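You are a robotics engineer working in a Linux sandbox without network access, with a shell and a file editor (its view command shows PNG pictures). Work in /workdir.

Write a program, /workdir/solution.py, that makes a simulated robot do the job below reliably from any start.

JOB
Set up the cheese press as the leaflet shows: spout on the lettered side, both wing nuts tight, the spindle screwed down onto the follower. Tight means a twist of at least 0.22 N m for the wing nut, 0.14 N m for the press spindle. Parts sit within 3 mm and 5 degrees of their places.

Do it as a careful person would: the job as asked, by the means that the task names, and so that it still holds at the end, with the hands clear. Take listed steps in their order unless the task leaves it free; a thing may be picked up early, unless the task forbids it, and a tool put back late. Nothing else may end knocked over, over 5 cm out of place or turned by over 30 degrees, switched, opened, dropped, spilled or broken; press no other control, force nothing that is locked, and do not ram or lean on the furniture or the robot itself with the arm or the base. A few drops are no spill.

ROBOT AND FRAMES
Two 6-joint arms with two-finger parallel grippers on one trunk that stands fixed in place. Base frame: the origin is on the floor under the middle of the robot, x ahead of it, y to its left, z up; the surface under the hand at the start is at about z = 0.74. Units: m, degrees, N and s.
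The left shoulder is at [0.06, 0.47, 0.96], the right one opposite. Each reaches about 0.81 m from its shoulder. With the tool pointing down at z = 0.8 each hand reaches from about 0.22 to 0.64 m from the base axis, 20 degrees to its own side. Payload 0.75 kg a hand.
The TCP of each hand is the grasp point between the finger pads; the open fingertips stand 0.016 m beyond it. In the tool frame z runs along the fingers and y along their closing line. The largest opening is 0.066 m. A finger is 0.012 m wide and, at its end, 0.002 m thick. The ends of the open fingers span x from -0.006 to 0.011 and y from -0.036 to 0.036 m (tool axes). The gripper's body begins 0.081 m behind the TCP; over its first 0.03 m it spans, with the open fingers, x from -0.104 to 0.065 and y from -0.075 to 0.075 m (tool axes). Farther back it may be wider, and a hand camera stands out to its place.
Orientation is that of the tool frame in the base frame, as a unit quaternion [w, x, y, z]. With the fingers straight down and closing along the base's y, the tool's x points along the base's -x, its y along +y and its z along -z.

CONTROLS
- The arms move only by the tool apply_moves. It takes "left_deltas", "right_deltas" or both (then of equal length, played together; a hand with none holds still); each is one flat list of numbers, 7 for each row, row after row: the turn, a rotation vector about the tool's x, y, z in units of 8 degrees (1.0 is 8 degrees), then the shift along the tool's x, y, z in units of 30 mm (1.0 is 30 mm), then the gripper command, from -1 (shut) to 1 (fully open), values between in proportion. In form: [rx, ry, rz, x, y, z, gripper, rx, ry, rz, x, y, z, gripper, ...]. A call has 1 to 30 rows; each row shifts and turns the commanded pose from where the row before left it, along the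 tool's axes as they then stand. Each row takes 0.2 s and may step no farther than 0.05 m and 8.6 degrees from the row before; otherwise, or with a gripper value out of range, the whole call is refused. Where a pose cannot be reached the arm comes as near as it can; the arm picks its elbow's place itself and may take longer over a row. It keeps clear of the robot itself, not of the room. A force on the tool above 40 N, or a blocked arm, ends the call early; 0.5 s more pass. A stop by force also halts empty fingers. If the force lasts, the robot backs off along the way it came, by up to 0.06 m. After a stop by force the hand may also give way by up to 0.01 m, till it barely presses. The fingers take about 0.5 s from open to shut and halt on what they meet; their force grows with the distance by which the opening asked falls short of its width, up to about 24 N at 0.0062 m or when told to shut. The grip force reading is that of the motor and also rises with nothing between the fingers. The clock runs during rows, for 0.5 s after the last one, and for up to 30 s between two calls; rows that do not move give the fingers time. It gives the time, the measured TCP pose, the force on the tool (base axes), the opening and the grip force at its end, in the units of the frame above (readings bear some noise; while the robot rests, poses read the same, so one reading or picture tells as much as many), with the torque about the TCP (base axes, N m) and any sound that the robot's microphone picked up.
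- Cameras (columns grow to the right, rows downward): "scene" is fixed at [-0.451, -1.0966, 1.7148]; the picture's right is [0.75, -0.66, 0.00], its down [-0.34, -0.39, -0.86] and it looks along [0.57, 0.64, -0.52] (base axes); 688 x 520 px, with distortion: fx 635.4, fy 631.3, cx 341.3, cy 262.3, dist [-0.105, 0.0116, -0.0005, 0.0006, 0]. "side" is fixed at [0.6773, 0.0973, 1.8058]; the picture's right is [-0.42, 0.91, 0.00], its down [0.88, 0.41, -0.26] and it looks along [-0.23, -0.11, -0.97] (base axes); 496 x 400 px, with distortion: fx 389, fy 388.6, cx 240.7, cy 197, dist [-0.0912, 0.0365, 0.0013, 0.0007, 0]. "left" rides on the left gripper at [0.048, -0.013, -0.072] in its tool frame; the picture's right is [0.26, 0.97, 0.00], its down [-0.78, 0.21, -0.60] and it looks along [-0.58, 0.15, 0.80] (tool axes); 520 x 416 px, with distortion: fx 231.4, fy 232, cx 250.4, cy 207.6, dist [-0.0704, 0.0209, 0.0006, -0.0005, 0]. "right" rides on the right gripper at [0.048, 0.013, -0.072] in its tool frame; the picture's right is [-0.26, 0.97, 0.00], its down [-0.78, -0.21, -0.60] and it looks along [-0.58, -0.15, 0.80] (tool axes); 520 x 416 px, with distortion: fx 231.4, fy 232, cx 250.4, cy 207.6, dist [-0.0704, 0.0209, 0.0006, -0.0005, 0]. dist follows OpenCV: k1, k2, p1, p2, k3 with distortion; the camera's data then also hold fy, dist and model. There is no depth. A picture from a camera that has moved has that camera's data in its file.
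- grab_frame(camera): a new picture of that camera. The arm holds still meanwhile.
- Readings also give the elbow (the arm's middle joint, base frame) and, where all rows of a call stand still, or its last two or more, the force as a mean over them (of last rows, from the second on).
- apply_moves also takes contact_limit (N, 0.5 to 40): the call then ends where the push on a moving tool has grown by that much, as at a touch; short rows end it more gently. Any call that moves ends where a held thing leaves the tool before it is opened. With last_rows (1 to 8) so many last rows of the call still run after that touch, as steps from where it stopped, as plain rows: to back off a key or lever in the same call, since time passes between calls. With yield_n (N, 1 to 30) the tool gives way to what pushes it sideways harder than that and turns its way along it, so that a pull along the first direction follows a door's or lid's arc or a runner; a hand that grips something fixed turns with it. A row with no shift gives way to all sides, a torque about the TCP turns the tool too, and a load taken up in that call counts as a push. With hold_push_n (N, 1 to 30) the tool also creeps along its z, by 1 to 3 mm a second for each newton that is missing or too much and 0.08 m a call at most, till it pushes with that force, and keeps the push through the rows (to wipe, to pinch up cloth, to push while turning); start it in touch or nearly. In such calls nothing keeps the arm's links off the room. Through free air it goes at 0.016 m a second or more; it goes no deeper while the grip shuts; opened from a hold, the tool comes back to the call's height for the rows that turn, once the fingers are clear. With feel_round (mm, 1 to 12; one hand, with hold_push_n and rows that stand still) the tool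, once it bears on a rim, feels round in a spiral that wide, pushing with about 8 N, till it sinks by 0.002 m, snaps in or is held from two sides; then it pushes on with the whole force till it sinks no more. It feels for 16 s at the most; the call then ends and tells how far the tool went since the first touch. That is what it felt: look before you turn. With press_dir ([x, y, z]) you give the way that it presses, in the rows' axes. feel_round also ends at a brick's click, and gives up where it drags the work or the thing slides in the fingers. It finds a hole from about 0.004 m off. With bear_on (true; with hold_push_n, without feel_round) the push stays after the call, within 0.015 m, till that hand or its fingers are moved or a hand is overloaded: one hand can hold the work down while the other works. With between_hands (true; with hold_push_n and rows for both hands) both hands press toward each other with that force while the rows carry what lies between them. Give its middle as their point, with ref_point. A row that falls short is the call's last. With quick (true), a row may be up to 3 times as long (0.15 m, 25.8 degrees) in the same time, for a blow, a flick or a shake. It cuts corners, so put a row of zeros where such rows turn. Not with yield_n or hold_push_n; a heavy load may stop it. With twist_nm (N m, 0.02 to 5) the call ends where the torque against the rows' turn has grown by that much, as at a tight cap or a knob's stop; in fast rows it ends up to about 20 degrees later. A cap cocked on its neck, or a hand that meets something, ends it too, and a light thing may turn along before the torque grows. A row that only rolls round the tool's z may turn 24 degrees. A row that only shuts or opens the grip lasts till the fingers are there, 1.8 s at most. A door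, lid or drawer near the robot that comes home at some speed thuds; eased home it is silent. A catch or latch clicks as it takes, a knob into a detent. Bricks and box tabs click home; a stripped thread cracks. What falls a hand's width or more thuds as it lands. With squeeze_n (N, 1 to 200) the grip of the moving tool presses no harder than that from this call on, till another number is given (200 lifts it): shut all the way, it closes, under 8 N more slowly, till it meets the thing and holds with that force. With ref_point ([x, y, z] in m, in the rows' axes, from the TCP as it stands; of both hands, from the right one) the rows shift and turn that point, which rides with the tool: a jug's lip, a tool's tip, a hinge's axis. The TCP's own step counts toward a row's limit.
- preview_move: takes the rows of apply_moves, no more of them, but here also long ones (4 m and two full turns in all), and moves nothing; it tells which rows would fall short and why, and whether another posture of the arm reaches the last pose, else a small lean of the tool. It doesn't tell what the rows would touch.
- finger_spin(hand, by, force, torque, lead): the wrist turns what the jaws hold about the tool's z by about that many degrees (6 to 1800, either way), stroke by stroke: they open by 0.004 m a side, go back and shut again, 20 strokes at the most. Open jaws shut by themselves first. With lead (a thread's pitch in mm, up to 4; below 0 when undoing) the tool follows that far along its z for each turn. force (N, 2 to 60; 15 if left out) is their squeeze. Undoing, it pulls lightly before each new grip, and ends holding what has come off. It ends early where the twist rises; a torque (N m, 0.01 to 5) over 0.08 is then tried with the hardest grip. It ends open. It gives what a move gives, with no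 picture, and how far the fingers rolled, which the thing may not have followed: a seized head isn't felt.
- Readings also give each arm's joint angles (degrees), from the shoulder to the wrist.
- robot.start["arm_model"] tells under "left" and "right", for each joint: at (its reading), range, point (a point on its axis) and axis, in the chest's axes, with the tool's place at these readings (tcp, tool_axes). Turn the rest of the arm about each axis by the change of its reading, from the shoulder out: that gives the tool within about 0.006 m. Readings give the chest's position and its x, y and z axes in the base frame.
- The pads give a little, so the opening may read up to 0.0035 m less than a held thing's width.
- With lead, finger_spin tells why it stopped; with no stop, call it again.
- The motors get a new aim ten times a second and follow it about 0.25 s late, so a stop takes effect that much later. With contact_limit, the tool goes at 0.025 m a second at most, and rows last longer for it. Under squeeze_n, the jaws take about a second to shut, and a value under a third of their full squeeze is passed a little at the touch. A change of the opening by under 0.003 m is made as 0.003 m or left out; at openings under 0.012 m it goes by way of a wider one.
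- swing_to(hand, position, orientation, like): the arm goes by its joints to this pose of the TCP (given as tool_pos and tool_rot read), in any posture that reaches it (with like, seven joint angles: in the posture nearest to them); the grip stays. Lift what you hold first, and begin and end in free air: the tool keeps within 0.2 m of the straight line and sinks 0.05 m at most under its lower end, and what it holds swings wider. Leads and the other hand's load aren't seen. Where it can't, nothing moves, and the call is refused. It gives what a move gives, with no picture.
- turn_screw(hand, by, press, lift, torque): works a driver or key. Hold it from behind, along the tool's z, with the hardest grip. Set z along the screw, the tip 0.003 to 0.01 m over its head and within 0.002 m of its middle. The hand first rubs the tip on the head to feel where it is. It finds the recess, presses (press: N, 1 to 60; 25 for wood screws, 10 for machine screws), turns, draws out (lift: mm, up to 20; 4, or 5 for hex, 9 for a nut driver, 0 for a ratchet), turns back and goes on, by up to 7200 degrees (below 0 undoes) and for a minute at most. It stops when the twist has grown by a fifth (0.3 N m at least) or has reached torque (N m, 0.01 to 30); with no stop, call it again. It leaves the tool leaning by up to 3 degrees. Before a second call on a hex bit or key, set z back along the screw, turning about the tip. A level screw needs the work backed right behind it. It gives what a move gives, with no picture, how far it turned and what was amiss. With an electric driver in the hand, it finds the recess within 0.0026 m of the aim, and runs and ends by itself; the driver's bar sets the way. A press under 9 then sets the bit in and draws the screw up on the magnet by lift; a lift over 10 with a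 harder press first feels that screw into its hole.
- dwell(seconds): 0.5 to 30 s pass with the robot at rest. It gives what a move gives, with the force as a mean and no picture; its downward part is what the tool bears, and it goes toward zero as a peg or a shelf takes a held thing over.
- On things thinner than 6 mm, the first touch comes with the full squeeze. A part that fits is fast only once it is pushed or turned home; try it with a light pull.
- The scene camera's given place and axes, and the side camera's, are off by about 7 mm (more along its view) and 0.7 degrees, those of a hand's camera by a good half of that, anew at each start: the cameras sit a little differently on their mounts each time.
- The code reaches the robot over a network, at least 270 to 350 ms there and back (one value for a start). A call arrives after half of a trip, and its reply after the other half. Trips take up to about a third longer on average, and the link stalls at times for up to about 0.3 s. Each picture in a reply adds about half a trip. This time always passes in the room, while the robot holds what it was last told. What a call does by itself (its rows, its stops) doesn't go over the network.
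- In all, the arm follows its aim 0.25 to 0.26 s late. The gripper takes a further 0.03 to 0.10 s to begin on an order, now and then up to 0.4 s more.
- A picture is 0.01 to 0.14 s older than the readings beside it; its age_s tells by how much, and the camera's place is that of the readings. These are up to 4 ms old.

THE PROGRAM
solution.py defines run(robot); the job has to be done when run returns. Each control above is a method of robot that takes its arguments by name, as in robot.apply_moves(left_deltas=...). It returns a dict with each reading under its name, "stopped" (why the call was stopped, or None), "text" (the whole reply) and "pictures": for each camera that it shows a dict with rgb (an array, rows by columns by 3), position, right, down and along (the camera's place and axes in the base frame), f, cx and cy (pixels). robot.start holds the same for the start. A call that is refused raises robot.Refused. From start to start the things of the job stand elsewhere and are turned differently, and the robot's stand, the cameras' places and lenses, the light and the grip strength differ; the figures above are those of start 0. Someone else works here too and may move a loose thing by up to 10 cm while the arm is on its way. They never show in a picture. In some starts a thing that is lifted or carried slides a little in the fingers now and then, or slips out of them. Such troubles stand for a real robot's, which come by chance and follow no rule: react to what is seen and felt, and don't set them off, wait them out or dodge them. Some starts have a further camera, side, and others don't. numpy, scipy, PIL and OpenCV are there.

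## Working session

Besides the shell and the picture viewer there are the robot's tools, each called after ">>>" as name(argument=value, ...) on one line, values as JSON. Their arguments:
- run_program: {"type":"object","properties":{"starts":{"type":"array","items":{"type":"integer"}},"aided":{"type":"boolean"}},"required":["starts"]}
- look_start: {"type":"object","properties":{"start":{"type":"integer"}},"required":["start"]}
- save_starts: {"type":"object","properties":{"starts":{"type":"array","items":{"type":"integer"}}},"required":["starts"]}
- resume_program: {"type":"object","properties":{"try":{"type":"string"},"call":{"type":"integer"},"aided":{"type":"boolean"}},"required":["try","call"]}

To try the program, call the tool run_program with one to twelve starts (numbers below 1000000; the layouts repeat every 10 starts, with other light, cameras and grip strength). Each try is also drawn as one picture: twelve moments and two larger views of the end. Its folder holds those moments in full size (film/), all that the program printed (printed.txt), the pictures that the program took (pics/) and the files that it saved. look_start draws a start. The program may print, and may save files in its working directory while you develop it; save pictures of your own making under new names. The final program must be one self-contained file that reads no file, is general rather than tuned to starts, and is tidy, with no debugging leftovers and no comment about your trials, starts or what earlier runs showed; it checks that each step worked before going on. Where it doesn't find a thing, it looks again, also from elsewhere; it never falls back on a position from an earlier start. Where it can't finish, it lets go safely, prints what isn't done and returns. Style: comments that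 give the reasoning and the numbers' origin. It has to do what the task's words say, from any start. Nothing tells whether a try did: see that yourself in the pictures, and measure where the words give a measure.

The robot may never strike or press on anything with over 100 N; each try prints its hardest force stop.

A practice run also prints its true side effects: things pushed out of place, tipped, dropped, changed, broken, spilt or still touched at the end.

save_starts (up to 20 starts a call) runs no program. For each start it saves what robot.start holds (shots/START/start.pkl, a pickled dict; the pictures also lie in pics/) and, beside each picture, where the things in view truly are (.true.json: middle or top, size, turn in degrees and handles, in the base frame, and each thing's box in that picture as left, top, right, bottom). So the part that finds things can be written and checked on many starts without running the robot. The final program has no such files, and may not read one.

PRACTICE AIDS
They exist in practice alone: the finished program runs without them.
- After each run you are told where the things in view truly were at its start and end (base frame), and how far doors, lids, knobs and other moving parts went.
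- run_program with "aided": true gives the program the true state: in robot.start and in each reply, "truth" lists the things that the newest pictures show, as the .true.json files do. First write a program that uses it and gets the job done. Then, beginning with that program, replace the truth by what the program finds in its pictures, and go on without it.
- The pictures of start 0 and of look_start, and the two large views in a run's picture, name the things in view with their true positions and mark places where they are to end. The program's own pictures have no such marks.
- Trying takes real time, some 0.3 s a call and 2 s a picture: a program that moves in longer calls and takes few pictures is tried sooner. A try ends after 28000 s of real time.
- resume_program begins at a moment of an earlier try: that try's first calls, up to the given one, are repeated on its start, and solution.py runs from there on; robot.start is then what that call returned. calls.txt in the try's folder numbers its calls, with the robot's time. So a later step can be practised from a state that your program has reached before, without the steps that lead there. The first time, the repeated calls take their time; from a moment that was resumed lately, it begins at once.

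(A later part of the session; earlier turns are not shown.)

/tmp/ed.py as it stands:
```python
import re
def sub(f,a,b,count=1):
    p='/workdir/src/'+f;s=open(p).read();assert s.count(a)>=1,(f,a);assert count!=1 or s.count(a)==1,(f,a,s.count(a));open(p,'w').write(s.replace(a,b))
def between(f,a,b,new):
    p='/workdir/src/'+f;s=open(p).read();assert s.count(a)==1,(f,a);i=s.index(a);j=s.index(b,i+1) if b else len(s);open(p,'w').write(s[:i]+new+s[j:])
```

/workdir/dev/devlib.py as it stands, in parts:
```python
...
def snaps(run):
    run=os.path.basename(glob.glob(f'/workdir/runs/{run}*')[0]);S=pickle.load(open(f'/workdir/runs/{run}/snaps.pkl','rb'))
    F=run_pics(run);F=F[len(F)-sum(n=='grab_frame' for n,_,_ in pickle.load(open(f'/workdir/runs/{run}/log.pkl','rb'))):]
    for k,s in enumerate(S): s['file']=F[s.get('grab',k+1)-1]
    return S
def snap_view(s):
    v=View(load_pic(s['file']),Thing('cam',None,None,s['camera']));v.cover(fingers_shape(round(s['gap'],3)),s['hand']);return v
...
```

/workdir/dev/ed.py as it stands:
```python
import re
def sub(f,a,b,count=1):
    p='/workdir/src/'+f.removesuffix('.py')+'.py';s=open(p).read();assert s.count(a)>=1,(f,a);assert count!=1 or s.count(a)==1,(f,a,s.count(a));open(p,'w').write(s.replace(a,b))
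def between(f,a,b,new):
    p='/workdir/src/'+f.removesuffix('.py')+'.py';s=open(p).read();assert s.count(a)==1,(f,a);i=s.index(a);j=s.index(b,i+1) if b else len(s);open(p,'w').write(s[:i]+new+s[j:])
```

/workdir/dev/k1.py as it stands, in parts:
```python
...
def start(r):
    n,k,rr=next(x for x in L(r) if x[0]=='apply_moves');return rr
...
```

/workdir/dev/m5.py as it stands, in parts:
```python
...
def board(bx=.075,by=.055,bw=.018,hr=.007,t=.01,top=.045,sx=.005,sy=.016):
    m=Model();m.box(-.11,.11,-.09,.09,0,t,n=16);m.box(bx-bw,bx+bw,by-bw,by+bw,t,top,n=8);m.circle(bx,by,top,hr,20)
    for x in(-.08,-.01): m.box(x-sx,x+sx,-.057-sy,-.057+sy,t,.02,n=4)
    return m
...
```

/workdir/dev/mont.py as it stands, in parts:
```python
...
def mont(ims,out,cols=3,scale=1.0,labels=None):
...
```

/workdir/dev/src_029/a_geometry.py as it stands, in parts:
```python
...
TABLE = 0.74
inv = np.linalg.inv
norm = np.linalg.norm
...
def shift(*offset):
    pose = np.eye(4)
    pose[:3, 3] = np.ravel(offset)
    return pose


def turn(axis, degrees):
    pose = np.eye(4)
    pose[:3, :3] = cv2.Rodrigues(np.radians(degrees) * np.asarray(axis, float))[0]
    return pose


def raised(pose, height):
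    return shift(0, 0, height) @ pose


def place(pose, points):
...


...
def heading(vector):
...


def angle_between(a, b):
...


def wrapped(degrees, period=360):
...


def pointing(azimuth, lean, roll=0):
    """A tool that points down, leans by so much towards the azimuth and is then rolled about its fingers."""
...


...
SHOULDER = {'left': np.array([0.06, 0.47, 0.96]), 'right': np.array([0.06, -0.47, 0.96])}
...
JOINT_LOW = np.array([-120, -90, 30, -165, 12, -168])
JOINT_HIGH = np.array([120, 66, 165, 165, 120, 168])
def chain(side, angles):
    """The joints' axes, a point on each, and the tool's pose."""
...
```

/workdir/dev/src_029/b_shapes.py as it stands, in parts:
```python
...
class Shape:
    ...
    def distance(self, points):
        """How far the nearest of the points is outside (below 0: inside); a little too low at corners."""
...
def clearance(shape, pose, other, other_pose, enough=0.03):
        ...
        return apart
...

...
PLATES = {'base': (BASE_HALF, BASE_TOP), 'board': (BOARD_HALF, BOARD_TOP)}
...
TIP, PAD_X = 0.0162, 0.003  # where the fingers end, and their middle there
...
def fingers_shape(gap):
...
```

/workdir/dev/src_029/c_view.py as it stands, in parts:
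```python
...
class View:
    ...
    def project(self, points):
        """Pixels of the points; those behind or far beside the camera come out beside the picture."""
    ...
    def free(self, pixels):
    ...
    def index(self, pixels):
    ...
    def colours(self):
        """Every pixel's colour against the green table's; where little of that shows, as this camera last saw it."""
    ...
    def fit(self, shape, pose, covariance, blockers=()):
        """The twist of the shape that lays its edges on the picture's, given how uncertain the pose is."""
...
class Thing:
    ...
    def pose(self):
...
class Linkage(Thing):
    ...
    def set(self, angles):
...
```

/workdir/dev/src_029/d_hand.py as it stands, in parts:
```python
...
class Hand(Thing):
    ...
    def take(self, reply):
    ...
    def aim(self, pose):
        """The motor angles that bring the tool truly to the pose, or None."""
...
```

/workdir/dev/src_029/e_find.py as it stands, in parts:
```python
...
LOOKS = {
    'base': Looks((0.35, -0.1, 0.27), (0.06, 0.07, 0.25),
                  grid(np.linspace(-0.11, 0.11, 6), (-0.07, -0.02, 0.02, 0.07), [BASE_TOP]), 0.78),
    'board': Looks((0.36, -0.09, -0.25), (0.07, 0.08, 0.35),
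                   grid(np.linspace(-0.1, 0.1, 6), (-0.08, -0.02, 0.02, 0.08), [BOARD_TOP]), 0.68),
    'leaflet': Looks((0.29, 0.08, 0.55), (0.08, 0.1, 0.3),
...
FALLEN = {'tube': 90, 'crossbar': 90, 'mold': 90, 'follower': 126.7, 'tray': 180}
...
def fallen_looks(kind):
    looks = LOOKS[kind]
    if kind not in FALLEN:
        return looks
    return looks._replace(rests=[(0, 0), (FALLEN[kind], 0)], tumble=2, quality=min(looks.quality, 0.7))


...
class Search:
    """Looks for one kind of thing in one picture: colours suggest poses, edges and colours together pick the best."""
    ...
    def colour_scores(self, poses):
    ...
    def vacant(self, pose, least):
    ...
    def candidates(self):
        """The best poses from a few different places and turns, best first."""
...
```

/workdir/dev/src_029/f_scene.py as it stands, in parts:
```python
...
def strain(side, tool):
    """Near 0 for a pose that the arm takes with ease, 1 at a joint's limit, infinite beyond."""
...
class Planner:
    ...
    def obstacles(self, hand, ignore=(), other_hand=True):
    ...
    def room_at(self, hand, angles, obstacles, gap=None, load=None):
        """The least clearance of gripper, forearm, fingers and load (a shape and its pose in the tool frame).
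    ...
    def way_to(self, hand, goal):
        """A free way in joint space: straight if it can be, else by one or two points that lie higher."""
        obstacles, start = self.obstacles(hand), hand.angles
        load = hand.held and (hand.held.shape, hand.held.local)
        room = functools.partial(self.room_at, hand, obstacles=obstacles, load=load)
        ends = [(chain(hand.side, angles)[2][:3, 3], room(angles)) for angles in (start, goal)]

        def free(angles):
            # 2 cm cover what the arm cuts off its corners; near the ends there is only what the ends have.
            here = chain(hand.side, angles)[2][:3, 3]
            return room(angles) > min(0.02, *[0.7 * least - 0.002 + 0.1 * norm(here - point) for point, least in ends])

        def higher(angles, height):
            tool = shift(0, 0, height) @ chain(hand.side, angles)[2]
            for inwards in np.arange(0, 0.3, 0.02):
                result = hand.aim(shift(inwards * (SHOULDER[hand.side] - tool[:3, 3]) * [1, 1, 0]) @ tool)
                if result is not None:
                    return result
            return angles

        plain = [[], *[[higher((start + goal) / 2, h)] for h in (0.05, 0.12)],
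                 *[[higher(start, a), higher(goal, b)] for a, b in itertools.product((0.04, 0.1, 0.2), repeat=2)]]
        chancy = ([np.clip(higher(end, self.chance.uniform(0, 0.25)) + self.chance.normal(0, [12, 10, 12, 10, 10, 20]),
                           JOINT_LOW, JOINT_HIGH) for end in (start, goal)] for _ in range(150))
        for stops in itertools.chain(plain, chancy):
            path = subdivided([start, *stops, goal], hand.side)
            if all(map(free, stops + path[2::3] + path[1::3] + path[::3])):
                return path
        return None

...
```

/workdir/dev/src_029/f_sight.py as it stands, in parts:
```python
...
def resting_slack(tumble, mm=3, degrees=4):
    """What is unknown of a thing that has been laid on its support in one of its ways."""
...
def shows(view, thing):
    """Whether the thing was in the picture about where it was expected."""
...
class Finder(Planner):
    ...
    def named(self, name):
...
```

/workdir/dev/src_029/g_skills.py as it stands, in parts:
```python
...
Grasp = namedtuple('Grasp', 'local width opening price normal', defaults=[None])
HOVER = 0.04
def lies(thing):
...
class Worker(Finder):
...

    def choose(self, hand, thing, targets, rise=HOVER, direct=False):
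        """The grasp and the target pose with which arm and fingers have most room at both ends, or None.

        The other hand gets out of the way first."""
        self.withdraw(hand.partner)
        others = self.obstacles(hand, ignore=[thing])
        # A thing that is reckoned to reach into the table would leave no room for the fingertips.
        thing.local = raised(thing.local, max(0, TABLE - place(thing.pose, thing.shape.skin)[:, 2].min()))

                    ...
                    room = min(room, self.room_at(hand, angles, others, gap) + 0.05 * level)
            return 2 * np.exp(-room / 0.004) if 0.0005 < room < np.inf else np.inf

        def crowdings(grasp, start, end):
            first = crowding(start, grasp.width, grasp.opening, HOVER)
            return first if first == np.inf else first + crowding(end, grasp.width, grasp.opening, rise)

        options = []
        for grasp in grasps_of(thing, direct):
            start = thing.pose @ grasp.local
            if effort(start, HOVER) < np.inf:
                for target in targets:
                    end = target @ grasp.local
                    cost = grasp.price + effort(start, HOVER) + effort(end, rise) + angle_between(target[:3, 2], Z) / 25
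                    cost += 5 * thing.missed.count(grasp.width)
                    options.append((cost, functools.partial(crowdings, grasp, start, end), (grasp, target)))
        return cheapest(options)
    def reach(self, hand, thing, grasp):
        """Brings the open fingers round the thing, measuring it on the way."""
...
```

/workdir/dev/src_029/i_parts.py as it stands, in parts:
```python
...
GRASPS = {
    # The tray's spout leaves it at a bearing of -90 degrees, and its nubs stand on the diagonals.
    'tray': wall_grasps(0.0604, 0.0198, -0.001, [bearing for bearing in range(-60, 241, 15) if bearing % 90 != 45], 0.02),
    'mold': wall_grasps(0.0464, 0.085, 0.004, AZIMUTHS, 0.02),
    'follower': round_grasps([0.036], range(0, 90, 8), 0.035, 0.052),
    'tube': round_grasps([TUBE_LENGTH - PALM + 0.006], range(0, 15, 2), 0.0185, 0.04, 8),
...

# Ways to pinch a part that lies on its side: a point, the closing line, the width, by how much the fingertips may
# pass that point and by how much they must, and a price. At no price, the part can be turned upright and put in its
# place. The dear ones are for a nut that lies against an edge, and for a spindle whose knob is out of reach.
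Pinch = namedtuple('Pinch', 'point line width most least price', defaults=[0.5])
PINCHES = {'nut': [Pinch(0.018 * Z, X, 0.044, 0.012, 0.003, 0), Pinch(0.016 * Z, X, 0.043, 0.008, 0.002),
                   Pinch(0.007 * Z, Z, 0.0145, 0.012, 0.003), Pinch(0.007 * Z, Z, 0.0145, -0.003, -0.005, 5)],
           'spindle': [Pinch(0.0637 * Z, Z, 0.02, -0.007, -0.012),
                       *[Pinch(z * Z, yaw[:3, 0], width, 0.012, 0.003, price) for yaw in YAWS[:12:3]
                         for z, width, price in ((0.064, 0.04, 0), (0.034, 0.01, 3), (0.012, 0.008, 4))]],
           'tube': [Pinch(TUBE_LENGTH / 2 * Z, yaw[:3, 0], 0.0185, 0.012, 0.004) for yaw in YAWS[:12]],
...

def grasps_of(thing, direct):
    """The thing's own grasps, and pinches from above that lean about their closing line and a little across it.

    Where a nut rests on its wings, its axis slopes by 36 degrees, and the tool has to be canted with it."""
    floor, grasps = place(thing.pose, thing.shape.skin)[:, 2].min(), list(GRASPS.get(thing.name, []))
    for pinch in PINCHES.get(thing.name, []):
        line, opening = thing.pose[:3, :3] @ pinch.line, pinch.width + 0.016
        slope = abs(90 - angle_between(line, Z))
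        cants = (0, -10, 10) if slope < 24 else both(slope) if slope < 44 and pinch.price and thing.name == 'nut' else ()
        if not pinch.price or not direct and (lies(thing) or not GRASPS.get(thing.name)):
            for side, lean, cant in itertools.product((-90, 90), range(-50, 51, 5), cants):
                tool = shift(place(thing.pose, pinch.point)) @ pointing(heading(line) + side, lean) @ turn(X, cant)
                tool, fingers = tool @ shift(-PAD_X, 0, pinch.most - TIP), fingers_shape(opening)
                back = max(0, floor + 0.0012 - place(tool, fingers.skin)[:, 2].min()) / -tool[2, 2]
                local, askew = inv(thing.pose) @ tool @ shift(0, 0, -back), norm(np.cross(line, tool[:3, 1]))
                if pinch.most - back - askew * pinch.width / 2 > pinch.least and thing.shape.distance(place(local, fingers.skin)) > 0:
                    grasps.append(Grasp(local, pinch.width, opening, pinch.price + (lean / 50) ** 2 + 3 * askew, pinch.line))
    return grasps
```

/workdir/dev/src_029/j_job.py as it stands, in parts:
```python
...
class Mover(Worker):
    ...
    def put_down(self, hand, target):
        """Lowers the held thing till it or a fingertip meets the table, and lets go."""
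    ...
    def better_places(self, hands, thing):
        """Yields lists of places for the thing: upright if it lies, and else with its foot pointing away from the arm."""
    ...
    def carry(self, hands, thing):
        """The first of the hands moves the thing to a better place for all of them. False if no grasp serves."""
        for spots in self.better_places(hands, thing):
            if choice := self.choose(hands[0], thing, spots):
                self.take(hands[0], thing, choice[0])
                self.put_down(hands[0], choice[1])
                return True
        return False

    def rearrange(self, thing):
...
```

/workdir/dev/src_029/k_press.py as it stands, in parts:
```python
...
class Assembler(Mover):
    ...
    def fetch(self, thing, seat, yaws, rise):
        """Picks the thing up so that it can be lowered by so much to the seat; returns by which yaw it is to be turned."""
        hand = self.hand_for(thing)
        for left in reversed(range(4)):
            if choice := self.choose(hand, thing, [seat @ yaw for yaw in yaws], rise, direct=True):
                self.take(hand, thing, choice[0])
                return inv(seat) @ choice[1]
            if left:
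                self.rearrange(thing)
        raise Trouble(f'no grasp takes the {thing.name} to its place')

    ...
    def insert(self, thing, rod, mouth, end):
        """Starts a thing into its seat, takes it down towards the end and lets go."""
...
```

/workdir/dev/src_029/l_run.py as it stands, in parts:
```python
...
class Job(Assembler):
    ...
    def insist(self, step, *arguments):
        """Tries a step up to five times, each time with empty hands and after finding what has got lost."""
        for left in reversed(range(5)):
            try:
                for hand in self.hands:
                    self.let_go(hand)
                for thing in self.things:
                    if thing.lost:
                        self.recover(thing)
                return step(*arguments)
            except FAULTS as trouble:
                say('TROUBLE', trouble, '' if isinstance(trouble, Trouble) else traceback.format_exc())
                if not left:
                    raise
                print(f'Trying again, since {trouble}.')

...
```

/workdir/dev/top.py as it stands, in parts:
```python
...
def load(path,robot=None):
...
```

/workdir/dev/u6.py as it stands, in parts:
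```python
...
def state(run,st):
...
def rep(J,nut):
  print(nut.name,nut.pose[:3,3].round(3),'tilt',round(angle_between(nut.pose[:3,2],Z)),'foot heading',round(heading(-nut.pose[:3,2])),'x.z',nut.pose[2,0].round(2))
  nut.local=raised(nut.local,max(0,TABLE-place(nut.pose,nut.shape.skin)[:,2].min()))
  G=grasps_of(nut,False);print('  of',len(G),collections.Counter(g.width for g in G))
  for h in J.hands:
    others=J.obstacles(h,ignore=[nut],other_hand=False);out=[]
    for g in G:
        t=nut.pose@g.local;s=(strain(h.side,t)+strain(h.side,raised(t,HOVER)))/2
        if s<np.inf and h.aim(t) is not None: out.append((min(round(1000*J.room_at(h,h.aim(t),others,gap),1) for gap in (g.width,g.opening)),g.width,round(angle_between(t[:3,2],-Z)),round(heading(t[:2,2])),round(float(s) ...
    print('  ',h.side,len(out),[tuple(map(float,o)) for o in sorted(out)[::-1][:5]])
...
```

```bash
cd /workdir/dev; python3 - <<'E'
import cv2,glob,os
from mont import mont
ims=[]
for run,cs in (('029_start85',(767,772,782,784,788,792,798)),('029_start92',(1042,1044,1046,1066,1070,1072,1077,1079,1085))):
    F=sorted(glob.glob(f'/workdir/runs/{run}*/pics/*.png'),key=lambda f:int(os.path.basename(f).split('_')[0]))
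    calls=[int(l.split()[0]) for l in open(f'/workdir/runs/{run}/calls.txt') if 'grab_frame' in l];F=dict(zip(calls,F[len(F)-len(calls):]))
    for c in cs: im=cv2.imread(F[c])[20:320,70:450].copy();cv2.putText(im,f'{run[-2:]} {c}',(3,14),0,.5,(0,255,255),1);ims.append(im)
mont(ims,'/workdir/v/p.png',4,1)
E
sed -n 62,174p ../src/e_find.py
```

```text
    """The points, or a set of points for each, under each of many poses."""
    return points @ poses[:, :3, :3].swapaxes(1, 2) + poses[:, None, :3, 3]


# A thing found: how convincing it is, the view, and its pose in the camera's frame.
Sighting = namedtuple('Sighting', 'merit view local')


class Search:
    """Looks for one kind of thing in one picture: colours suggest poses, edges and colours together pick the best."""

    def __init__(self, view, kind, looks, known, chance):
        self.view, self.kind, self.shape, self.looks, self.known, self.chance = view, kind, SHAPES[kind], looks, known, chance
        self.plates = [thing for thing in known if thing.name in PLATES and (self.shape.radius < 0.07 or looks.tumble)]
        self.likeness = np.exp(-(((view.colours() - self.looks.colour) / self.looks.spread) ** 2).sum(2) / 3)
        self.bordered = view.bordered(self.likeness, 0.3)

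    def middles(self, poses):
        return placed(poses, self.shape.middle[None])[:, 0]

    def settled(self, poses):
        """The poses lowered onto the table, or onto the base, the board or a stand on it where they are over one."""
        floor = np.full(len(poses), TABLE)
        for plate in self.plates:
            over = place(inv(plate.pose), self.middles(poses))[:, :2]
            floor[(abs(over) < PLATES[plate.name][0]).all(1)] = TABLE + PLATES[plate.name][1]
            if (plate.name, self.kind) == ('board', 'washer'):
                floor[norm(over[:, None] - STANDS, axis=2).min(1) < 0.016] = TABLE + STAND_TOP
        poses[:, 2, 3] = floor - ((poses[:, 2, :3] @ self.shape.skin[::3].T).min(1) if self.looks.tumble else 0)
        return poses

    def suggestions(self, count=4000):
        """Poses that put some point of the core on some pixel of the right colour, over the table."""
        pixels = grid(*[np.arange(1, size, 2) for size in self.view.size])
        weights = cv2.erode(self.likeness * ~self.view.covered, np.ones((2, 2)))[pixels[:, 1], pixels[:, 0]] ** 3
        spots = self.view.at_height(pixels, TABLE + self.shape.middle[2])
        weights = weights * (abs(spots[:, :2] - FIELD[0]) < FIELD[1]).all(1) + 1e-12
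        pixels = pixels[self.chance.choice(len(pixels), count, p=weights / weights.sum())]
        rests = np.array(self.looks.rests)[self.chance.integers(len(self.looks.rests), size=count)]
        poses = np.tile(np.eye(4), (count, 1, 1))
        poses[:, :3, :3] = Rotation.from_euler('ZXZ', np.c_[self.chance.uniform(0, 360, count), rests], True).as_matrix()
        core = self.looks.core[self.chance.integers(len(self.looks.core), size=(count, 1))]
        for _ in range(3):
            points = placed(self.settled(poses), core)[:, 0]
            poses[:, :3, 3] += self.view.at_height(pixels, points[:, 2:]) - points
        return self.settled(poses[(abs(poses[:, :2, 3] - FIELD[0]) < FIELD[1]).all(1)])

    def colour_scores(self, poses):
        index = self.view.index(self.view.project(placed(poses, self.looks.core)))
        return self.bordered[index[..., 1], index[..., 0]].mean(1) / 255

    def scores(self, poses, level=0):
        x, y, z = (np.einsum('nij,ni->nj', poses[:, :3, :3], self.view.eye - poses[:, :3, 3]) - self.shape.middle).T
        steps = (np.degrees([np.arctan2(y, x), np.arctan2(z, np.hypot(x, y))]) / 15).round().astype(int).T
        points = np.array([template(self.shape, *step) for step in steps.tolist()])
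        pixels, beside = (self.view.project(placed(poses, points[:, k])) for k in (0, 1))
        return self.view.edge_scores(pixels, (beside - pixels)[..., ::-1] * [1, -1], level) + 0.7 * self.colour_scores(poses)

    def improved(self, poses):
        """Scatters copies round the best poses, ever more closely; returns the best score and pose."""
        pixel = norm(self.view.eye - poses[0, :3, 3]) / self.view.focal[0]
        for width, level in ((5, 2), (4, 2), (3, 1), (2, 1), (1.3, 0), (0.8, 0)):
            copies = poses[self.chance.integers(len(poses), size=200)]
            middles = self.middles(copies)
            turns = self.chance.normal(size=(200, 3)) * [self.looks.tumble / 20, self.looks.tumble / 20, 1]
            turns *= min(0.3, width * pixel / self.shape.radius)
            copies[:, :3, :3] = Rotation.from_rotvec(turns).as_matrix() @ copies[:, :3, :3]
            copies[:, :3, 3] += middles - self.middles(copies) + self.chance.normal(0, 0.7 * width * pixel, (200, 3))
            poses = np.vstack([poses, self.settled(copies)])
            scores = self.scores(poses, level)
            poses = poses[np.argsort(-scores)[:8]]
        return scores.max(), poses[0]

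    def vacant(self, pose, least):
        middle = place(pose, self.shape.middle)
        return all(norm(middle - place(thing.pose, thing.shape.middle)) > 0.016
                   and clearance(self.shape, pose, thing.shape, thing.pose, 0) > least
                   for thing in self.known if thing not in self.plates)

    def candidates(self):
        """The best poses from a few different places and turns, best first."""
        poses, results = self.suggestions(), []
        colours = self.colour_scores(poses)
        poses = poses[np.argsort(-colours)[:min(1500, (colours > 0.35).sum())]]
        poses = poses[np.argsort(-self.scores(poses, 2))] if len(poses) else poses
        while len(poses) and len(results) < 5:
            apart = norm(placed(poses, self.looks.core) - place(poses[0], self.looks.core), axis=2).mean(1) / self.shape.radius
            away = norm(self.middles(poses) - self.middles(poses[:1]), axis=1) / self.shape.radius
            if self.vacant(poses[0], -0.012):
                results.append(self.improved(poses[apart < 0.3][:8]))
                poses = poses[(apart > 0.3) & ((away > 0.5) | (len(results) < 3))]
            else:
                poses = poses[away > 0.3]
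        return [pose for _, pose in sorted(results, key=lambda result: -result[0]) if self.vacant(pose, -0.006)]

    def sightings(self, slack, riders):
        """The candidates whose edges truly fit, given so much slack; whole, near and clear ones count most.

        The riders are the things that sit on the one that is sought."""
        found, blockers = [], [(thing.shape, thing.pose) for thing in self.known]
        for pose in self.candidates()[:3]:
            eye = place(inv(pose), self.view.eye)
            if norm(eye) < 0.48 + self.shape.radius:
                fit = self.view.fit(self.shape, pose, np.diag(slack ** 2),
                                    blockers + [(rider.shape, pose @ rider.local) for rider in riders])
                pose = nudged(pose, fit.twist)
                shown = fit.points / np.sum(~self.shape.hides(self.shape.outline(eye)[0], eye))
                if fit.quality > self.looks.quality and shown > 0.45:
                    merit = fit.quality + self.scores(pose[None])[0] + 0.3 * shown - norm(eye)
                    found.append(Sighting(merit, self.view, inv(self.view.camera.pose) @ pose))
        return found
```

View /workdir/v/p.png

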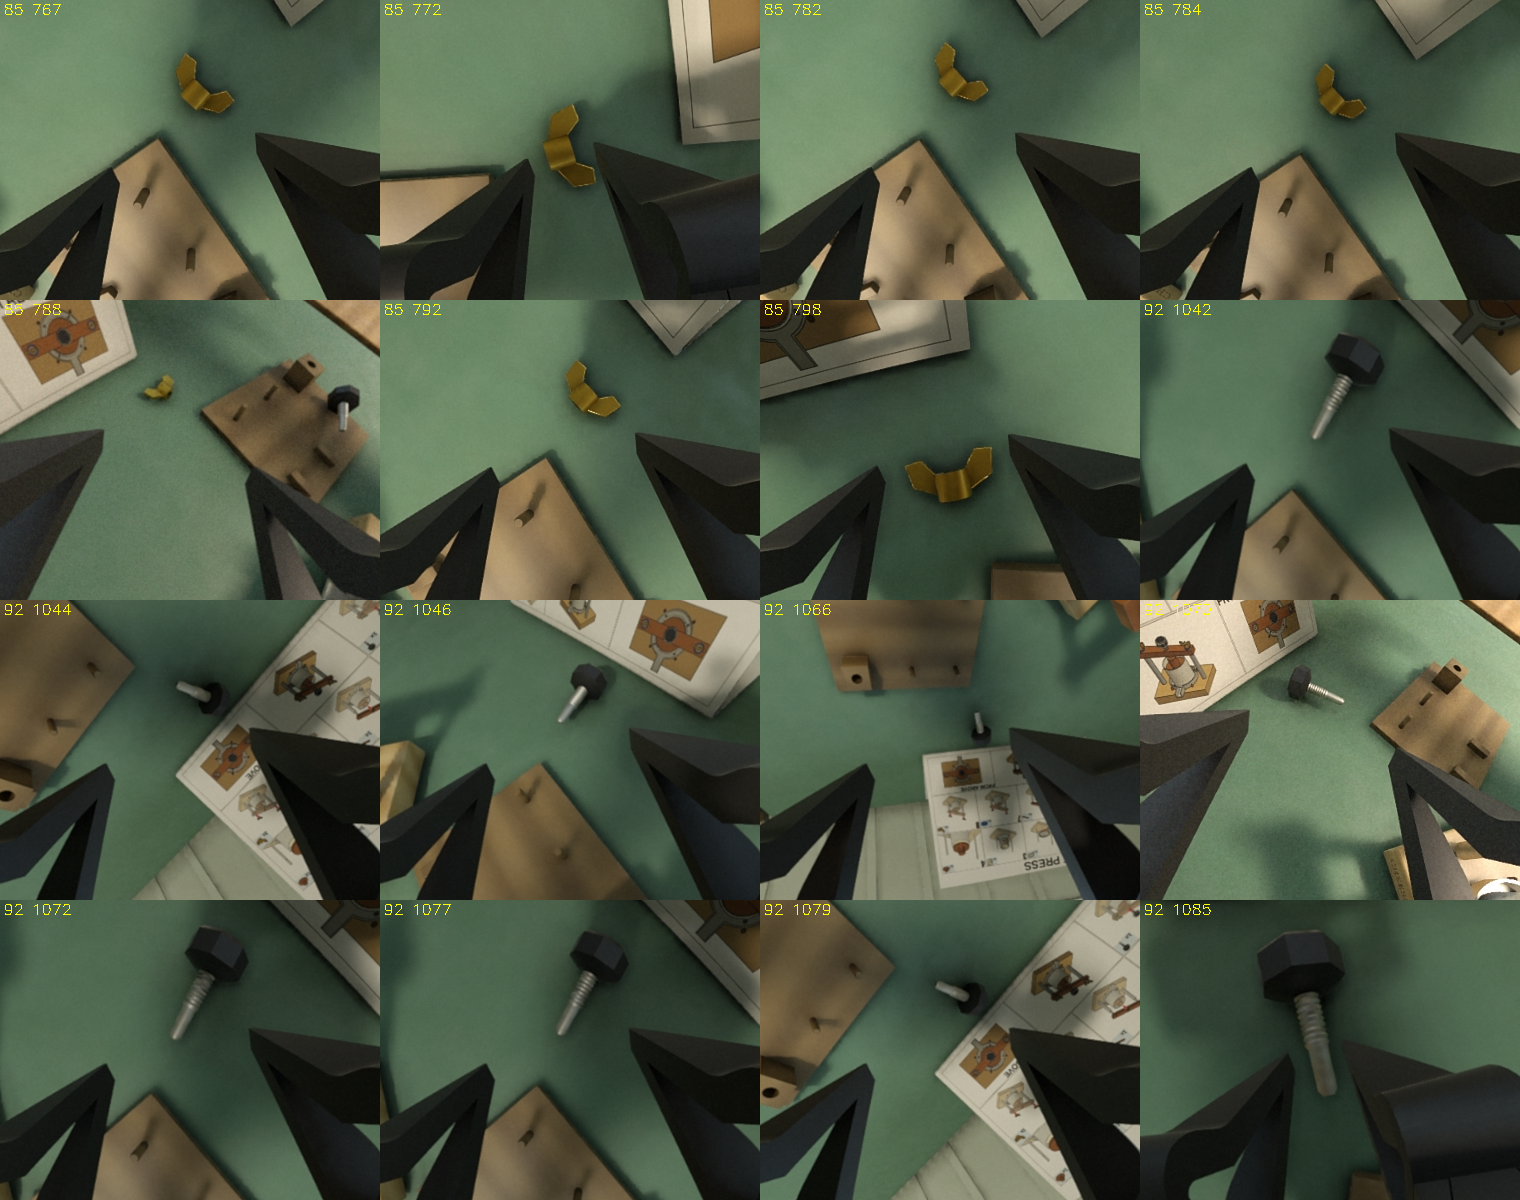

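```bash
cd /workdir/dev; sed -n '/CHECKPOINT nuts/,/TAKE/p' ../runs/028_start72/dev.txt | cut -c1-110 | (head -8; echo ...; tail -8); cat > w3.py <<'E'
from u6 import *
J=load('/workdir/runs/028_start72/nuts.state');J.left.partner,J.right.partner=J.right,J.left
sp=J.named('spindle')[0];print('belief',sp.pose[:3,3],angle_between(sp.pose[:3,2],Z),heading(sp.pose[:2,2]));lf=J.named('leaflet')[0];print('leaflet',lf.pose[:3,3],heading(lf.pose[:2,0]),'clear',clearance(sp.shape,sp.pose,lf.shape,lf.pose,0))
for s in [s for s in snaps('028_start72') if s['call']>1002][:3]:
    v=snap_view(s);v.camera.table=np.zeros(3);S=Search(v,'spindle',LOOKS['spindle'],[t for t in J.things if t is not sp],J.chance)
    P=[t[1] for t in s['things'] if t[0]=='spindle'][0];print(s['call'],'fits',s['fits'].get(J.things.index(sp)),'colour',S.colour_scores(P[None]),np.median(v.colours()[tuple(v.project(place(P,LOOKS['spindle'].core)).round().astype(int).T[::-1])],0),'vacant',S.vacant(P,-.006))
    for c in S.candidates()[:3]: f=v.fit(sp.shape,c,np.diag(resting_slack(2)**2));print('    ',c[:3,3].round(3),round(angle_between(c[:3,2],Z)),round(f.quality,2),f.points)
rep(J,sp)
J=state('028_start75','washers');J=load('/workdir/runs/028_start75/washers.state');J.left.partner,J.right.partner=J.right,J.left
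rep(J,max(J.named('nut'),key=lambda t:t.pose[0,3]))
E
python3 w3.py; sed -n '/^def leaflet_shape/,/^def /p;/^def spindle_shape/,/^def /p' ../src/b_shapes.py
```

```text
[1002] CHECKPOINT nuts call 1002
[1007] look 309 right  bas100 boa69 spi51
[1009] look 310 right  boa93 spi41
[1011] look 311 right  bas89 boa91 tra74 tub94 spi47
[1061] TROUBLE the spindle is nowhere to be seen 
[1064] look 312 right  bas100 boa73 spi42
[1066] look 313 right  boa93 spi49
[1068] look 314 right  bas85 boa89 tra79 tub88 spi46
...
belief [ 0.6521 -0.1621  0.7453] 75.3957908025557 11.584480693663725
leaflet [ 0.7707 -0.066   0.74  ] -88.50493995992208 clear 0.04274192305869627
1007 fits 0.5077720207253886 colour [0.9094] [ 0.201   0.1843 -0.9698] vacant True
     [ 0.652 -0.166  0.743] 73 0.53 176
     [ 0.649 -0.169  0.762] 91 0.62 193
     [ 0.77  -0.119  0.762] 91 0.55 179
1009 fits 0.4129353233830846 colour [0.5974] [ 0.2102  0.0729 -1.3413] vacant True
     [ 0.667 -0.167  0.743] 71 0.55 201
     [ 0.656 -0.169  0.761] 91 0.63 188
     [ 0.683 -0.108  0.744] 74 0.48 191
1011 fits 0.47 colour [0.8004] [ 0.2347  0.1027 -0.9838] vacant True
     [ 0.655 -0.159  0.744] 74 0.62 201
     [ 0.722 -0.134  0.815] 178 0.42 197
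     [ 0.772 -0.126  0.763] 92 0.56 172
spindle [ 0.652 -0.162  0.745] tilt 75 foot heading -168 x.z 0.01
  of 390 Counter({0.02: 126, 0.04: 126, 0.01: 72, 0.008: 66})
   left 0 []
   right 10 [(1.2, 0.008, 35.0, 12.0, 1.32), (0.5, 0.008, 40.0, 12.0, 1.23), (-8.9, 0.008, 35.0, 12.0, 1.09), (-11.0, 0.008, 45.0, 12.0, 1.27), (-11.4, 0.008, 45.0, 12.0, 1.2)]
nut [ 0.636 -0.2    0.748] tilt 87 foot heading -178 x.z -0.01
  of 262 Counter({0.0145: 178, 0.044: 42, 0.043: 42})
   left 0 []
   right 30 [(7.0, 0.0145, 27.0, 70.0, 1.09), (6.7, 0.0145, 31.0, 73.0, 1.03), (6.4, 0.0145, 36.0, 75.0, 1.0), (6.4, 0.0145, 27.0, 70.0, 1.11), (6.0, 0.0145, 31.0, 73.0, 1.04)]
def spindle_shape():
    """A plain pilot, the thread, and an eight-sided knob with flats that face x and y. Its black edges hardly show."""
    shape = Shape(0.003).ring((0, 0.003), 0.003, rims=(True, False)).ring((0.003, 0.026), 0.0042, rims=(False, False))
    shape.ring((0.026, 0.0535), 0.0052, rims=(False, False))
    shape.trust = 0.48
    corners = np.array([place(turn(Z, 22.5 + 45 * k), X) for k in range(8)]) / np.cos(np.radians(22.5))
    knob = (0.0535, 0.0145), (0.0571, 0.0205), (0.071, 0.0205), (SPINDLE_LENGTH, 0.0173)
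    return shape.block(*[corners * half + z * Z for z, half in knob])


def board_shape():
def leaflet_shape():
    """An A3 sheet that leans back on its stand; the origin is the middle of its foot."""
    shape = Shape(0.012).block(*[[(x, 0, 0), (x, 0.134, 0.265), (x, 0.193, 0)] for x in both(0.21)])
    return shape.without(lambda x, y, z: y > 0.51 * z + 0.002)


SHAPES = {kind: shape.done() for kind, shape in {
    'base': base_shape(), 'tip': tip_shape(), 'tray': tray_shape(), 'mold': mold_shape(), 'follower': follower_shape(),
    'tube': Shape(0.004).ring((0, TUBE_LENGTH), 0.01, 0.0043), 'crossbar': crossbar_shape(),
    'washer': Shape(0.002).ring((0, WASHER_HEIGHT), 0.013, 0.00436), 'nut': nut_shape(),
    'spindle': spindle_shape(), 'board': board_shape(), 'leaflet': leaflet_shape()}.items()}

# Crossbar and tray look much the same either way up. Only the upper face shows the flange of the bush, or the wall's
# inner rim: that edge, how far it may lie off the outline (mm), and the part of it that then fits at the least.
TOP_MARKS = {'crossbar': (Shape(0.002).circle(BAR_HEIGHT, 0.011).done(), 0.7, 0.7),
             'tray': (Shape(0.004).circle(0.0198, 0.0588).done(), 0.3, 0.52)}

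# A finger in the tool frame as (z, x from, x to, thickness), from the hand pictures and the robot's description.
TIP, PAD_X = 0.0162, 0.003  # where the fingers end, and their middle there
FINGER = (TIP, -0.0013, 0.0087, 0.002), (-0.02, -0.0145, 0.0155, 0.0172), (-0.07, -0.032, 0.027, 0.04)
# The finger's edges that the hand camera sees against the room; y counts outwards from the pad.
FINGER_EDGES = (((0.0087, -0.0001, 0.0165), (-0.0013, -0.0004, 0.0158)),
                ((-0.0013, -0.0004, 0.0158), (-0.0233, 0.0057, -0.045)),
                ((0.0087, -0.0001, 0.0165), (0.0155, 0.0172, -0.02)))


@functools.lru_cache(100)
def fingers_shape(gap):
```

```bash
cd /workdir/dev; cat > w4.py <<'E'
# Monte Carlo: is there any grasp for a small part that lies round the board?
from u6 import *
kind=sys.argv[1];N=int(sys.argv[2]);rng=np.random.default_rng(1);bad=[];n=0;only=collections.Counter()
def feasible(J,t):
    G=grasps_of(t,False);ok=set()
    for h in (J.right,J.left):
        others=J.obstacles(h,ignore=[t],other_hand=False)
        for g in sorted(G,key=lambda g:g.price):
            if g.price>=3 and ok: break
            T=t.pose@g.local
            if strain(h.side,T)+strain(h.side,raised(T,HOVER))<np.inf and all((a:=h.aim(raised(T,l))) is None or J.room_at(h,a,others,gap)+.05*l>.001 for l,gap in((0,g.opening),(0,g.width),(.02,g.opening),(.04,g.opening))): return g
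for st in (70,71,72,75,76,77):
    J=load(f'/workdir/runs/028_start{st}/washers.state');J.left.partner,J.right.partner=J.right,J.left
    t=J.named(kind)[0];J.things=[x for x in J.things if x is t or x.name not in('nut','spindle')];board=J.named('board')[0];k=0
    while k<N:
        r,a=rng.uniform(.1,.21),rng.uniform(0,6.283);xy=board.pose[:2,3]+r*np.array([np.cos(a),np.sin(a)])
        if xy[0]>.7 or xy[1]>-.15: continue
        rest=LOOKS[kind].rests[rng.integers(len(LOOKS[kind].rests))];P=turn(Z,rng.uniform(0,360))@turn(X,rest[0])@turn(Z,rest[1])
        P=shift(*(xy-place(P,t.shape.middle)[:2]),TABLE-place(P,t.shape.skin)[:,2].min())@P
        if min(clearance(t.shape,P,o.shape,o.pose,0) for o in J.things if o is not t)<.008 or place(inv(board.pose),place(P,t.shape.middle))[:2].__abs__().__lt__(PLATES['board'][0]).all(): continue
        t.local=P;k+=1;n+=1;g=feasible(J,t)
        if g is None:
            ray=heading(np.r_[xy,0]-SHOULDER['right']);print(st,xy.round(3),rest,'reach',norm(xy-SHOULDER['right'][:2]).round(3),'foot-ray',round(wrapped(heading(-P[:2,2])-ray)),'board',round(1000*clearance(t.shape,P,board.shape,board.pose,0.05)));bad.append(1)
        else: only[(g.width,g.price>=3)]+=1
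print(kind,len(bad),'of',n,dict(only))
E
(timeout 280 python3 w4.py nut 60 > /tmp/n.txt &  timeout 280 python3 w4.py spindle 50 > /tmp/s.txt; wait); cat /tmp/n.txt /tmp/s.txt
```

```text
70 [ 0.638 -0.208] (0, 0) reach 0.634 foot-ray 156 board 9
70 [ 0.69  -0.225] (126, 0) reach 0.676 foot-ray 129 board 41
71 [ 0.673 -0.179] (0, 0) reach 0.679 foot-ray 155 board 25
71 [ 0.625 -0.163] (90, -17) reach 0.643 foot-ray 170 board 33
71 [ 0.69  -0.446] (0, 0) reach 0.63 foot-ray 178 board 41
71 [ 0.681 -0.254] (0, 0) reach 0.658 foot-ray 161 board 19
71 [ 0.678 -0.34 ] (126, 0) reach 0.632 foot-ray -95 board 16
72 [ 0.666 -0.266] (126, 0) reach 0.639 foot-ray 82 board 39
75 [ 0.494 -0.151] (126, 0) reach 0.539 foot-ray -72 board 10
75 [ 0.632 -0.211] (0, 0) reach 0.628 foot-ray 156 board 11
75 [ 0.607 -0.333] (0, 0) reach 0.564 foot-ray 166 board 9
75 [ 0.651 -0.25 ] (0, 0) reach 0.631 foot-ray 160 board 31
75 [ 0.63  -0.158] (90, 17) reach 0.65 foot-ray -8 board 25
75 [ 0.646 -0.183] (90, 17) reach 0.653 foot-ray -19 board 35
76 [ 0.602 -0.223] (126, 0) reach 0.596 foot-ray 106 board 19
77 [ 0.66  -0.237] (90, -17) reach 0.644 foot-ray -161 board 19
77 [ 0.69  -0.258] (0, 0) reach 0.665 foot-ray 161 board 47
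77 [ 0.666 -0.166] (90, 0) reach 0.678 foot-ray -51 board 23
77 [ 0.653 -0.175] (0, 0) reach 0.662 foot-ray 154 board 11
77 [ 0.675 -0.176] (126, 0) reach 0.681 foot-ray 35 board 20
nut 20 of 360 {(0.044, np.False_): 186, (0.043, np.False_): 18, (0.0145, np.False_): 123, (0.0145, np.True_): 13}
77 [ 0.689 -0.173] (73, 0) reach 0.695 foot-ray -172 board 27
spindle 1 of 300 {(0.04, np.False_): 276, (0.02, np.False_): 17, (0.01, np.True_): 5, (0.008, np.True_): 1}
```

```bash
cd /workdir/dev; cat > /tmp/p.py <<'E'
import sys;sys.path.insert(0,'/workdir/dev')
from ed import *
between('i_parts',"# Ways to pinch a part that lies","           'spindle': [Pinch",'''# Ways to pinch a part that lies on its side: a point, the closing line, the width, by how much the fingertips may
# pass that point and by how much they must, a price, and the turns about z and the cants that the tool may have against
# that line. At no price, the part can be turned upright and put in its place. The dear ones are for a nut that lies
# against an edge or nearly out of reach, and for a spindle whose knob is out of reach.
Pinch = namedtuple('Pinch', 'point line width most least price swings cants', defaults=[0.5, [0], (0, -10, 10)])
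PINCHES = {'nut': [Pinch(0.018 * Z, X, 0.044, 0.012, 0.003, 0), Pinch(0.016 * Z, X, 0.043, 0.008, 0.002),
                   Pinch(0.007 * Z, Z, 0.0145, 0.012, 0.003), Pinch(0.007 * Z, Y, 0.017, 0.012, 0, 2, (0, -20, 20)),
                   Pinch(0.007 * Z, Z, 0.0145, 0.003, -0.005, 4, (0, -20, 20), range(-36, 37, 12))],
''')
between('i_parts',"def grasps_of(thing, direct):",None,'''def grasps_of(thing, dearest):
    """The thing's own grasps, and pinches from above up to that price; these lean about their closing line."""
    floor, grasps = place(thing.pose, thing.shape.skin)[:, 2].min(), list(GRASPS.get(thing.name, []))
    for pinch in PINCHES.get(thing.name, []):
        line, opening = thing.pose[:3, :3] @ pinch.line, pinch.width + 0.016
        # A nut that rests on its wings slopes by 36 degrees.
        if pinch.price > dearest or abs(90 - angle_between(line, Z)) > max(pinch.cants) + 14 or thing.name in GRASPS and not lies(thing):
            continue
        for side, swing, lean, cant in itertools.product((-90, 90), pinch.swings, range(-50, 51, 5), pinch.cants):
            tool = shift(place(thing.pose, pinch.point)) @ pointing(heading(line) + side + swing, lean) @ turn(X, cant)
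            tool, fingers = tool @ shift(-PAD_X, 0, pinch.most - TIP), fingers_shape(opening)
            back = max(0, floor + 0.0012 - place(tool, fingers.skin)[:, 2].min()) / -tool[2, 2]
            local, askew = inv(thing.pose) @ tool @ shift(0, 0, -back), norm(np.cross(line, tool[:3, 1]))
            short = back + askew * pinch.width / 2
            if askew < 0.56 and pinch.most - short > pinch.least and thing.shape.distance(place(local, fingers.skin)) > 0:
                price = pinch.price + (lean / 50) ** 2 + 3 * askew + 200 * short * (pinch.least < 0 < pinch.most)
                grasps.append(Grasp(local, pinch.width, opening, price, pinch.line))
    return grasps


''')
sub('g_skills',"def choose(self, hand, thing, targets, rise=HOVER, direct=False):","def choose(self, hand, thing, targets, dearest, rise=HOVER):")
sub('g_skills',"grasps_of(thing, direct)","grasps_of(thing, dearest)")
sub('k_press',"for yaw in yaws], rise, direct=True)","for yaw in yaws], 0, rise)")
sub('j_job','''        for spots in self.better_places(hands, thing):
            if choice := self.choose(hands[0], thing, spots):
                self.take(hands[0], thing, choice[0])
                self.put_down(hands[0], choice[1])
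                return True
        return False
''','''        for dearest in (np.inf,) if len(thing.missed) > 1 else (1, np.inf):
            for spots in self.better_places(hands, thing):
                if choice := self.choose(hands[0], thing, spots, dearest):
                    self.take(hands[0], thing, choice[0])
                    self.put_down(hands[0], choice[1])
                    return True
        return False
''')
sub('l_run',"up to five times","up to eight times");sub('l_run',"reversed(range(5))","reversed(range(8))")
sub('f_scene','''        def higher(angles, height):
            tool = shift(0, 0, height) @ chain(hand.side, angles)[2]
''','''        def higher(angles, height, back=0):
            tool = shift(0, 0, height) @ chain(hand.side, angles)[2] @ shift(0, 0, -back)
''')
sub('f_scene','''        chancy = ([np.clip(higher(end, self.chance.uniform(0, 0.25)) + self.chance.normal(0, [12, 10, 12, 10, 10, 20]),
                           JOINT_LOW, JOINT_HIGH) for end in (start, goal)] for _ in range(150))''','''        # Between the robot and the press, only about one of a hundred such ways is free.
        chancy = ([np.clip(higher(end, *self.chance.uniform(0, [0.25, 0.12])) + self.chance.normal(0, [12, 10, 12, 10, 10, 20]),
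                           JOINT_LOW, JOINT_HIGH) for end in (start, goal)] for _ in range(1000))''')
sub('e_find','''    looks = LOOKS[kind]
    if kind not in FALLEN:''','''    """The looks of a thing that is known to be about. In a shadow, little of the spindle's black knob shows."""
    looks = LOOKS[kind]._replace(quality=0.6) if kind == 'spindle' else LOOKS[kind]
    if kind not in FALLEN:''')
E
python3 /tmp/p.py; sed -i 's/grasps_of(t,False)/grasps_of(t,np.inf)/' w4.py;  sed -i 's/grasps_of(nut,False)/grasps_of(nut,np.inf)/' u6.py; (timeout 900 python3 w4.py nut 60 > /tmp/n.txt 2>&1; timeout 300 python3 w2.py > /tmp/w.txt 2>&1) > /dev/null 2>&1 &
cat > /workdir/solution.py <<'E'
def run(robot):
    for camera in ('left', 'right'):
        r = robot.grab_frame(camera=camera)
        print([(t['centre'], t['tilt']) for t in r.get('truth', []) if t['name'] == 'wing nut'])
    print({k: v for k, v in robot.start.items() if k.startswith('right')})
E
```

```text
(no output)
```

>>> resume_program(try="029_start86", call=725, aided=true)

```text
start 86: the program ran to its end; ended at 1460 s after 2 calls; force stops 0; side effects: none; picture: runs/030_start86/film.png
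truly, at the start (base frame, m): cheese press base middle [0.547, 0.009, 0.843], turned -90.0 degrees; whey tray middle [0.5, 0.284, 0.75], turned -93.0 degrees; cheese mold middle [0.458, 0.433, 0.782], turned 146.0 degrees; wooden follower middle [0.743, 0.368, 0.762], turned -85.0 degrees; crossbar middle [0.379, 0.051, 0.75], turned -106.0 degrees; pillar tube middle [0.524, -0.21, 0.812], turned -94.0 degrees; press washer middle [0.412, -0.203, 0.762], turned -94.0 degrees; pillar tube middle [0.52, -0.279, 0.812], turned -94.0 degrees; press washer middle [0.408, -0.272, 0.762], turned -94.0 degrees; wing nut middle [0.356, -0.416, 0.749], turned 89.0 degrees; wing nut middle [0.621, -0.389, 0.749], turned 61.0 degrees; press spindle middle [0.316, -0.319, 0.754], turned 147.0 degrees; press parts board middle [0.464, -0.286, 0.762], turned -94.0 degrees
truly, at the end (base frame, m): cheese press base middle [0.342, -0.023, 0.843], turned -31.0 degrees; whey tray middle [0.33, -0.042, 0.785], turned -31.0 degrees; cheese mold middle [0.341, -0.022, 0.821], turned 178.0 degrees; wooden follower middle [0.342, -0.022, 0.859], turned 164.0 degrees; crossbar middle [0.342, -0.023, 0.91], turned 149.0 degrees; pillar tube middle [0.423, -0.072, 0.837], turned -109.0 degrees; press washer middle [0.423, -0.072, 0.922], turned -36.0 degrees; pillar tube middle [0.26, 0.027, 0.837], turned -96.0 degrees; press washer middle [0.261, 0.026, 0.922], turned -125.0 degrees; wing nut middle [0.204, 0.0, 0.751], turned -119.0 degrees; wing nut middle [0.621, -0.389, 0.749], turned 61.0 degrees; press spindle middle [0.316, -0.319, 0.754], turned 147.0 degrees
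[([0.204, 0.0, 0.751], 0), ([0.621, -0.389, 0.749], 90)]
[([0.204, 0.0, 0.751], 0), ([0.621, -0.389, 0.749], 90)]
{'right_tool_pos': [0.259, 0.0059, 1.0636], 'right_tool_rot': [-0.159, 0.627, 0.13, 0.752], 'right_wrist_force': [0.1, 4.6, -1.4], 'right_mean force': [0.01, 3.43, -1.35], 'right_ft_torque': [0.09, -0.03, -0.22], 'right_finger_gap': 0.0655, 'right_finger_force': 0.0, 'right_joint angles': [87.2, 21.5, 0.0, 107.8, -115.4, 77.1, -45.1], 'right_elbow': [0.0679, -0.305, 1.217], "right joints allow a turn about the tool's z of": [220.0, -130.0]}
```

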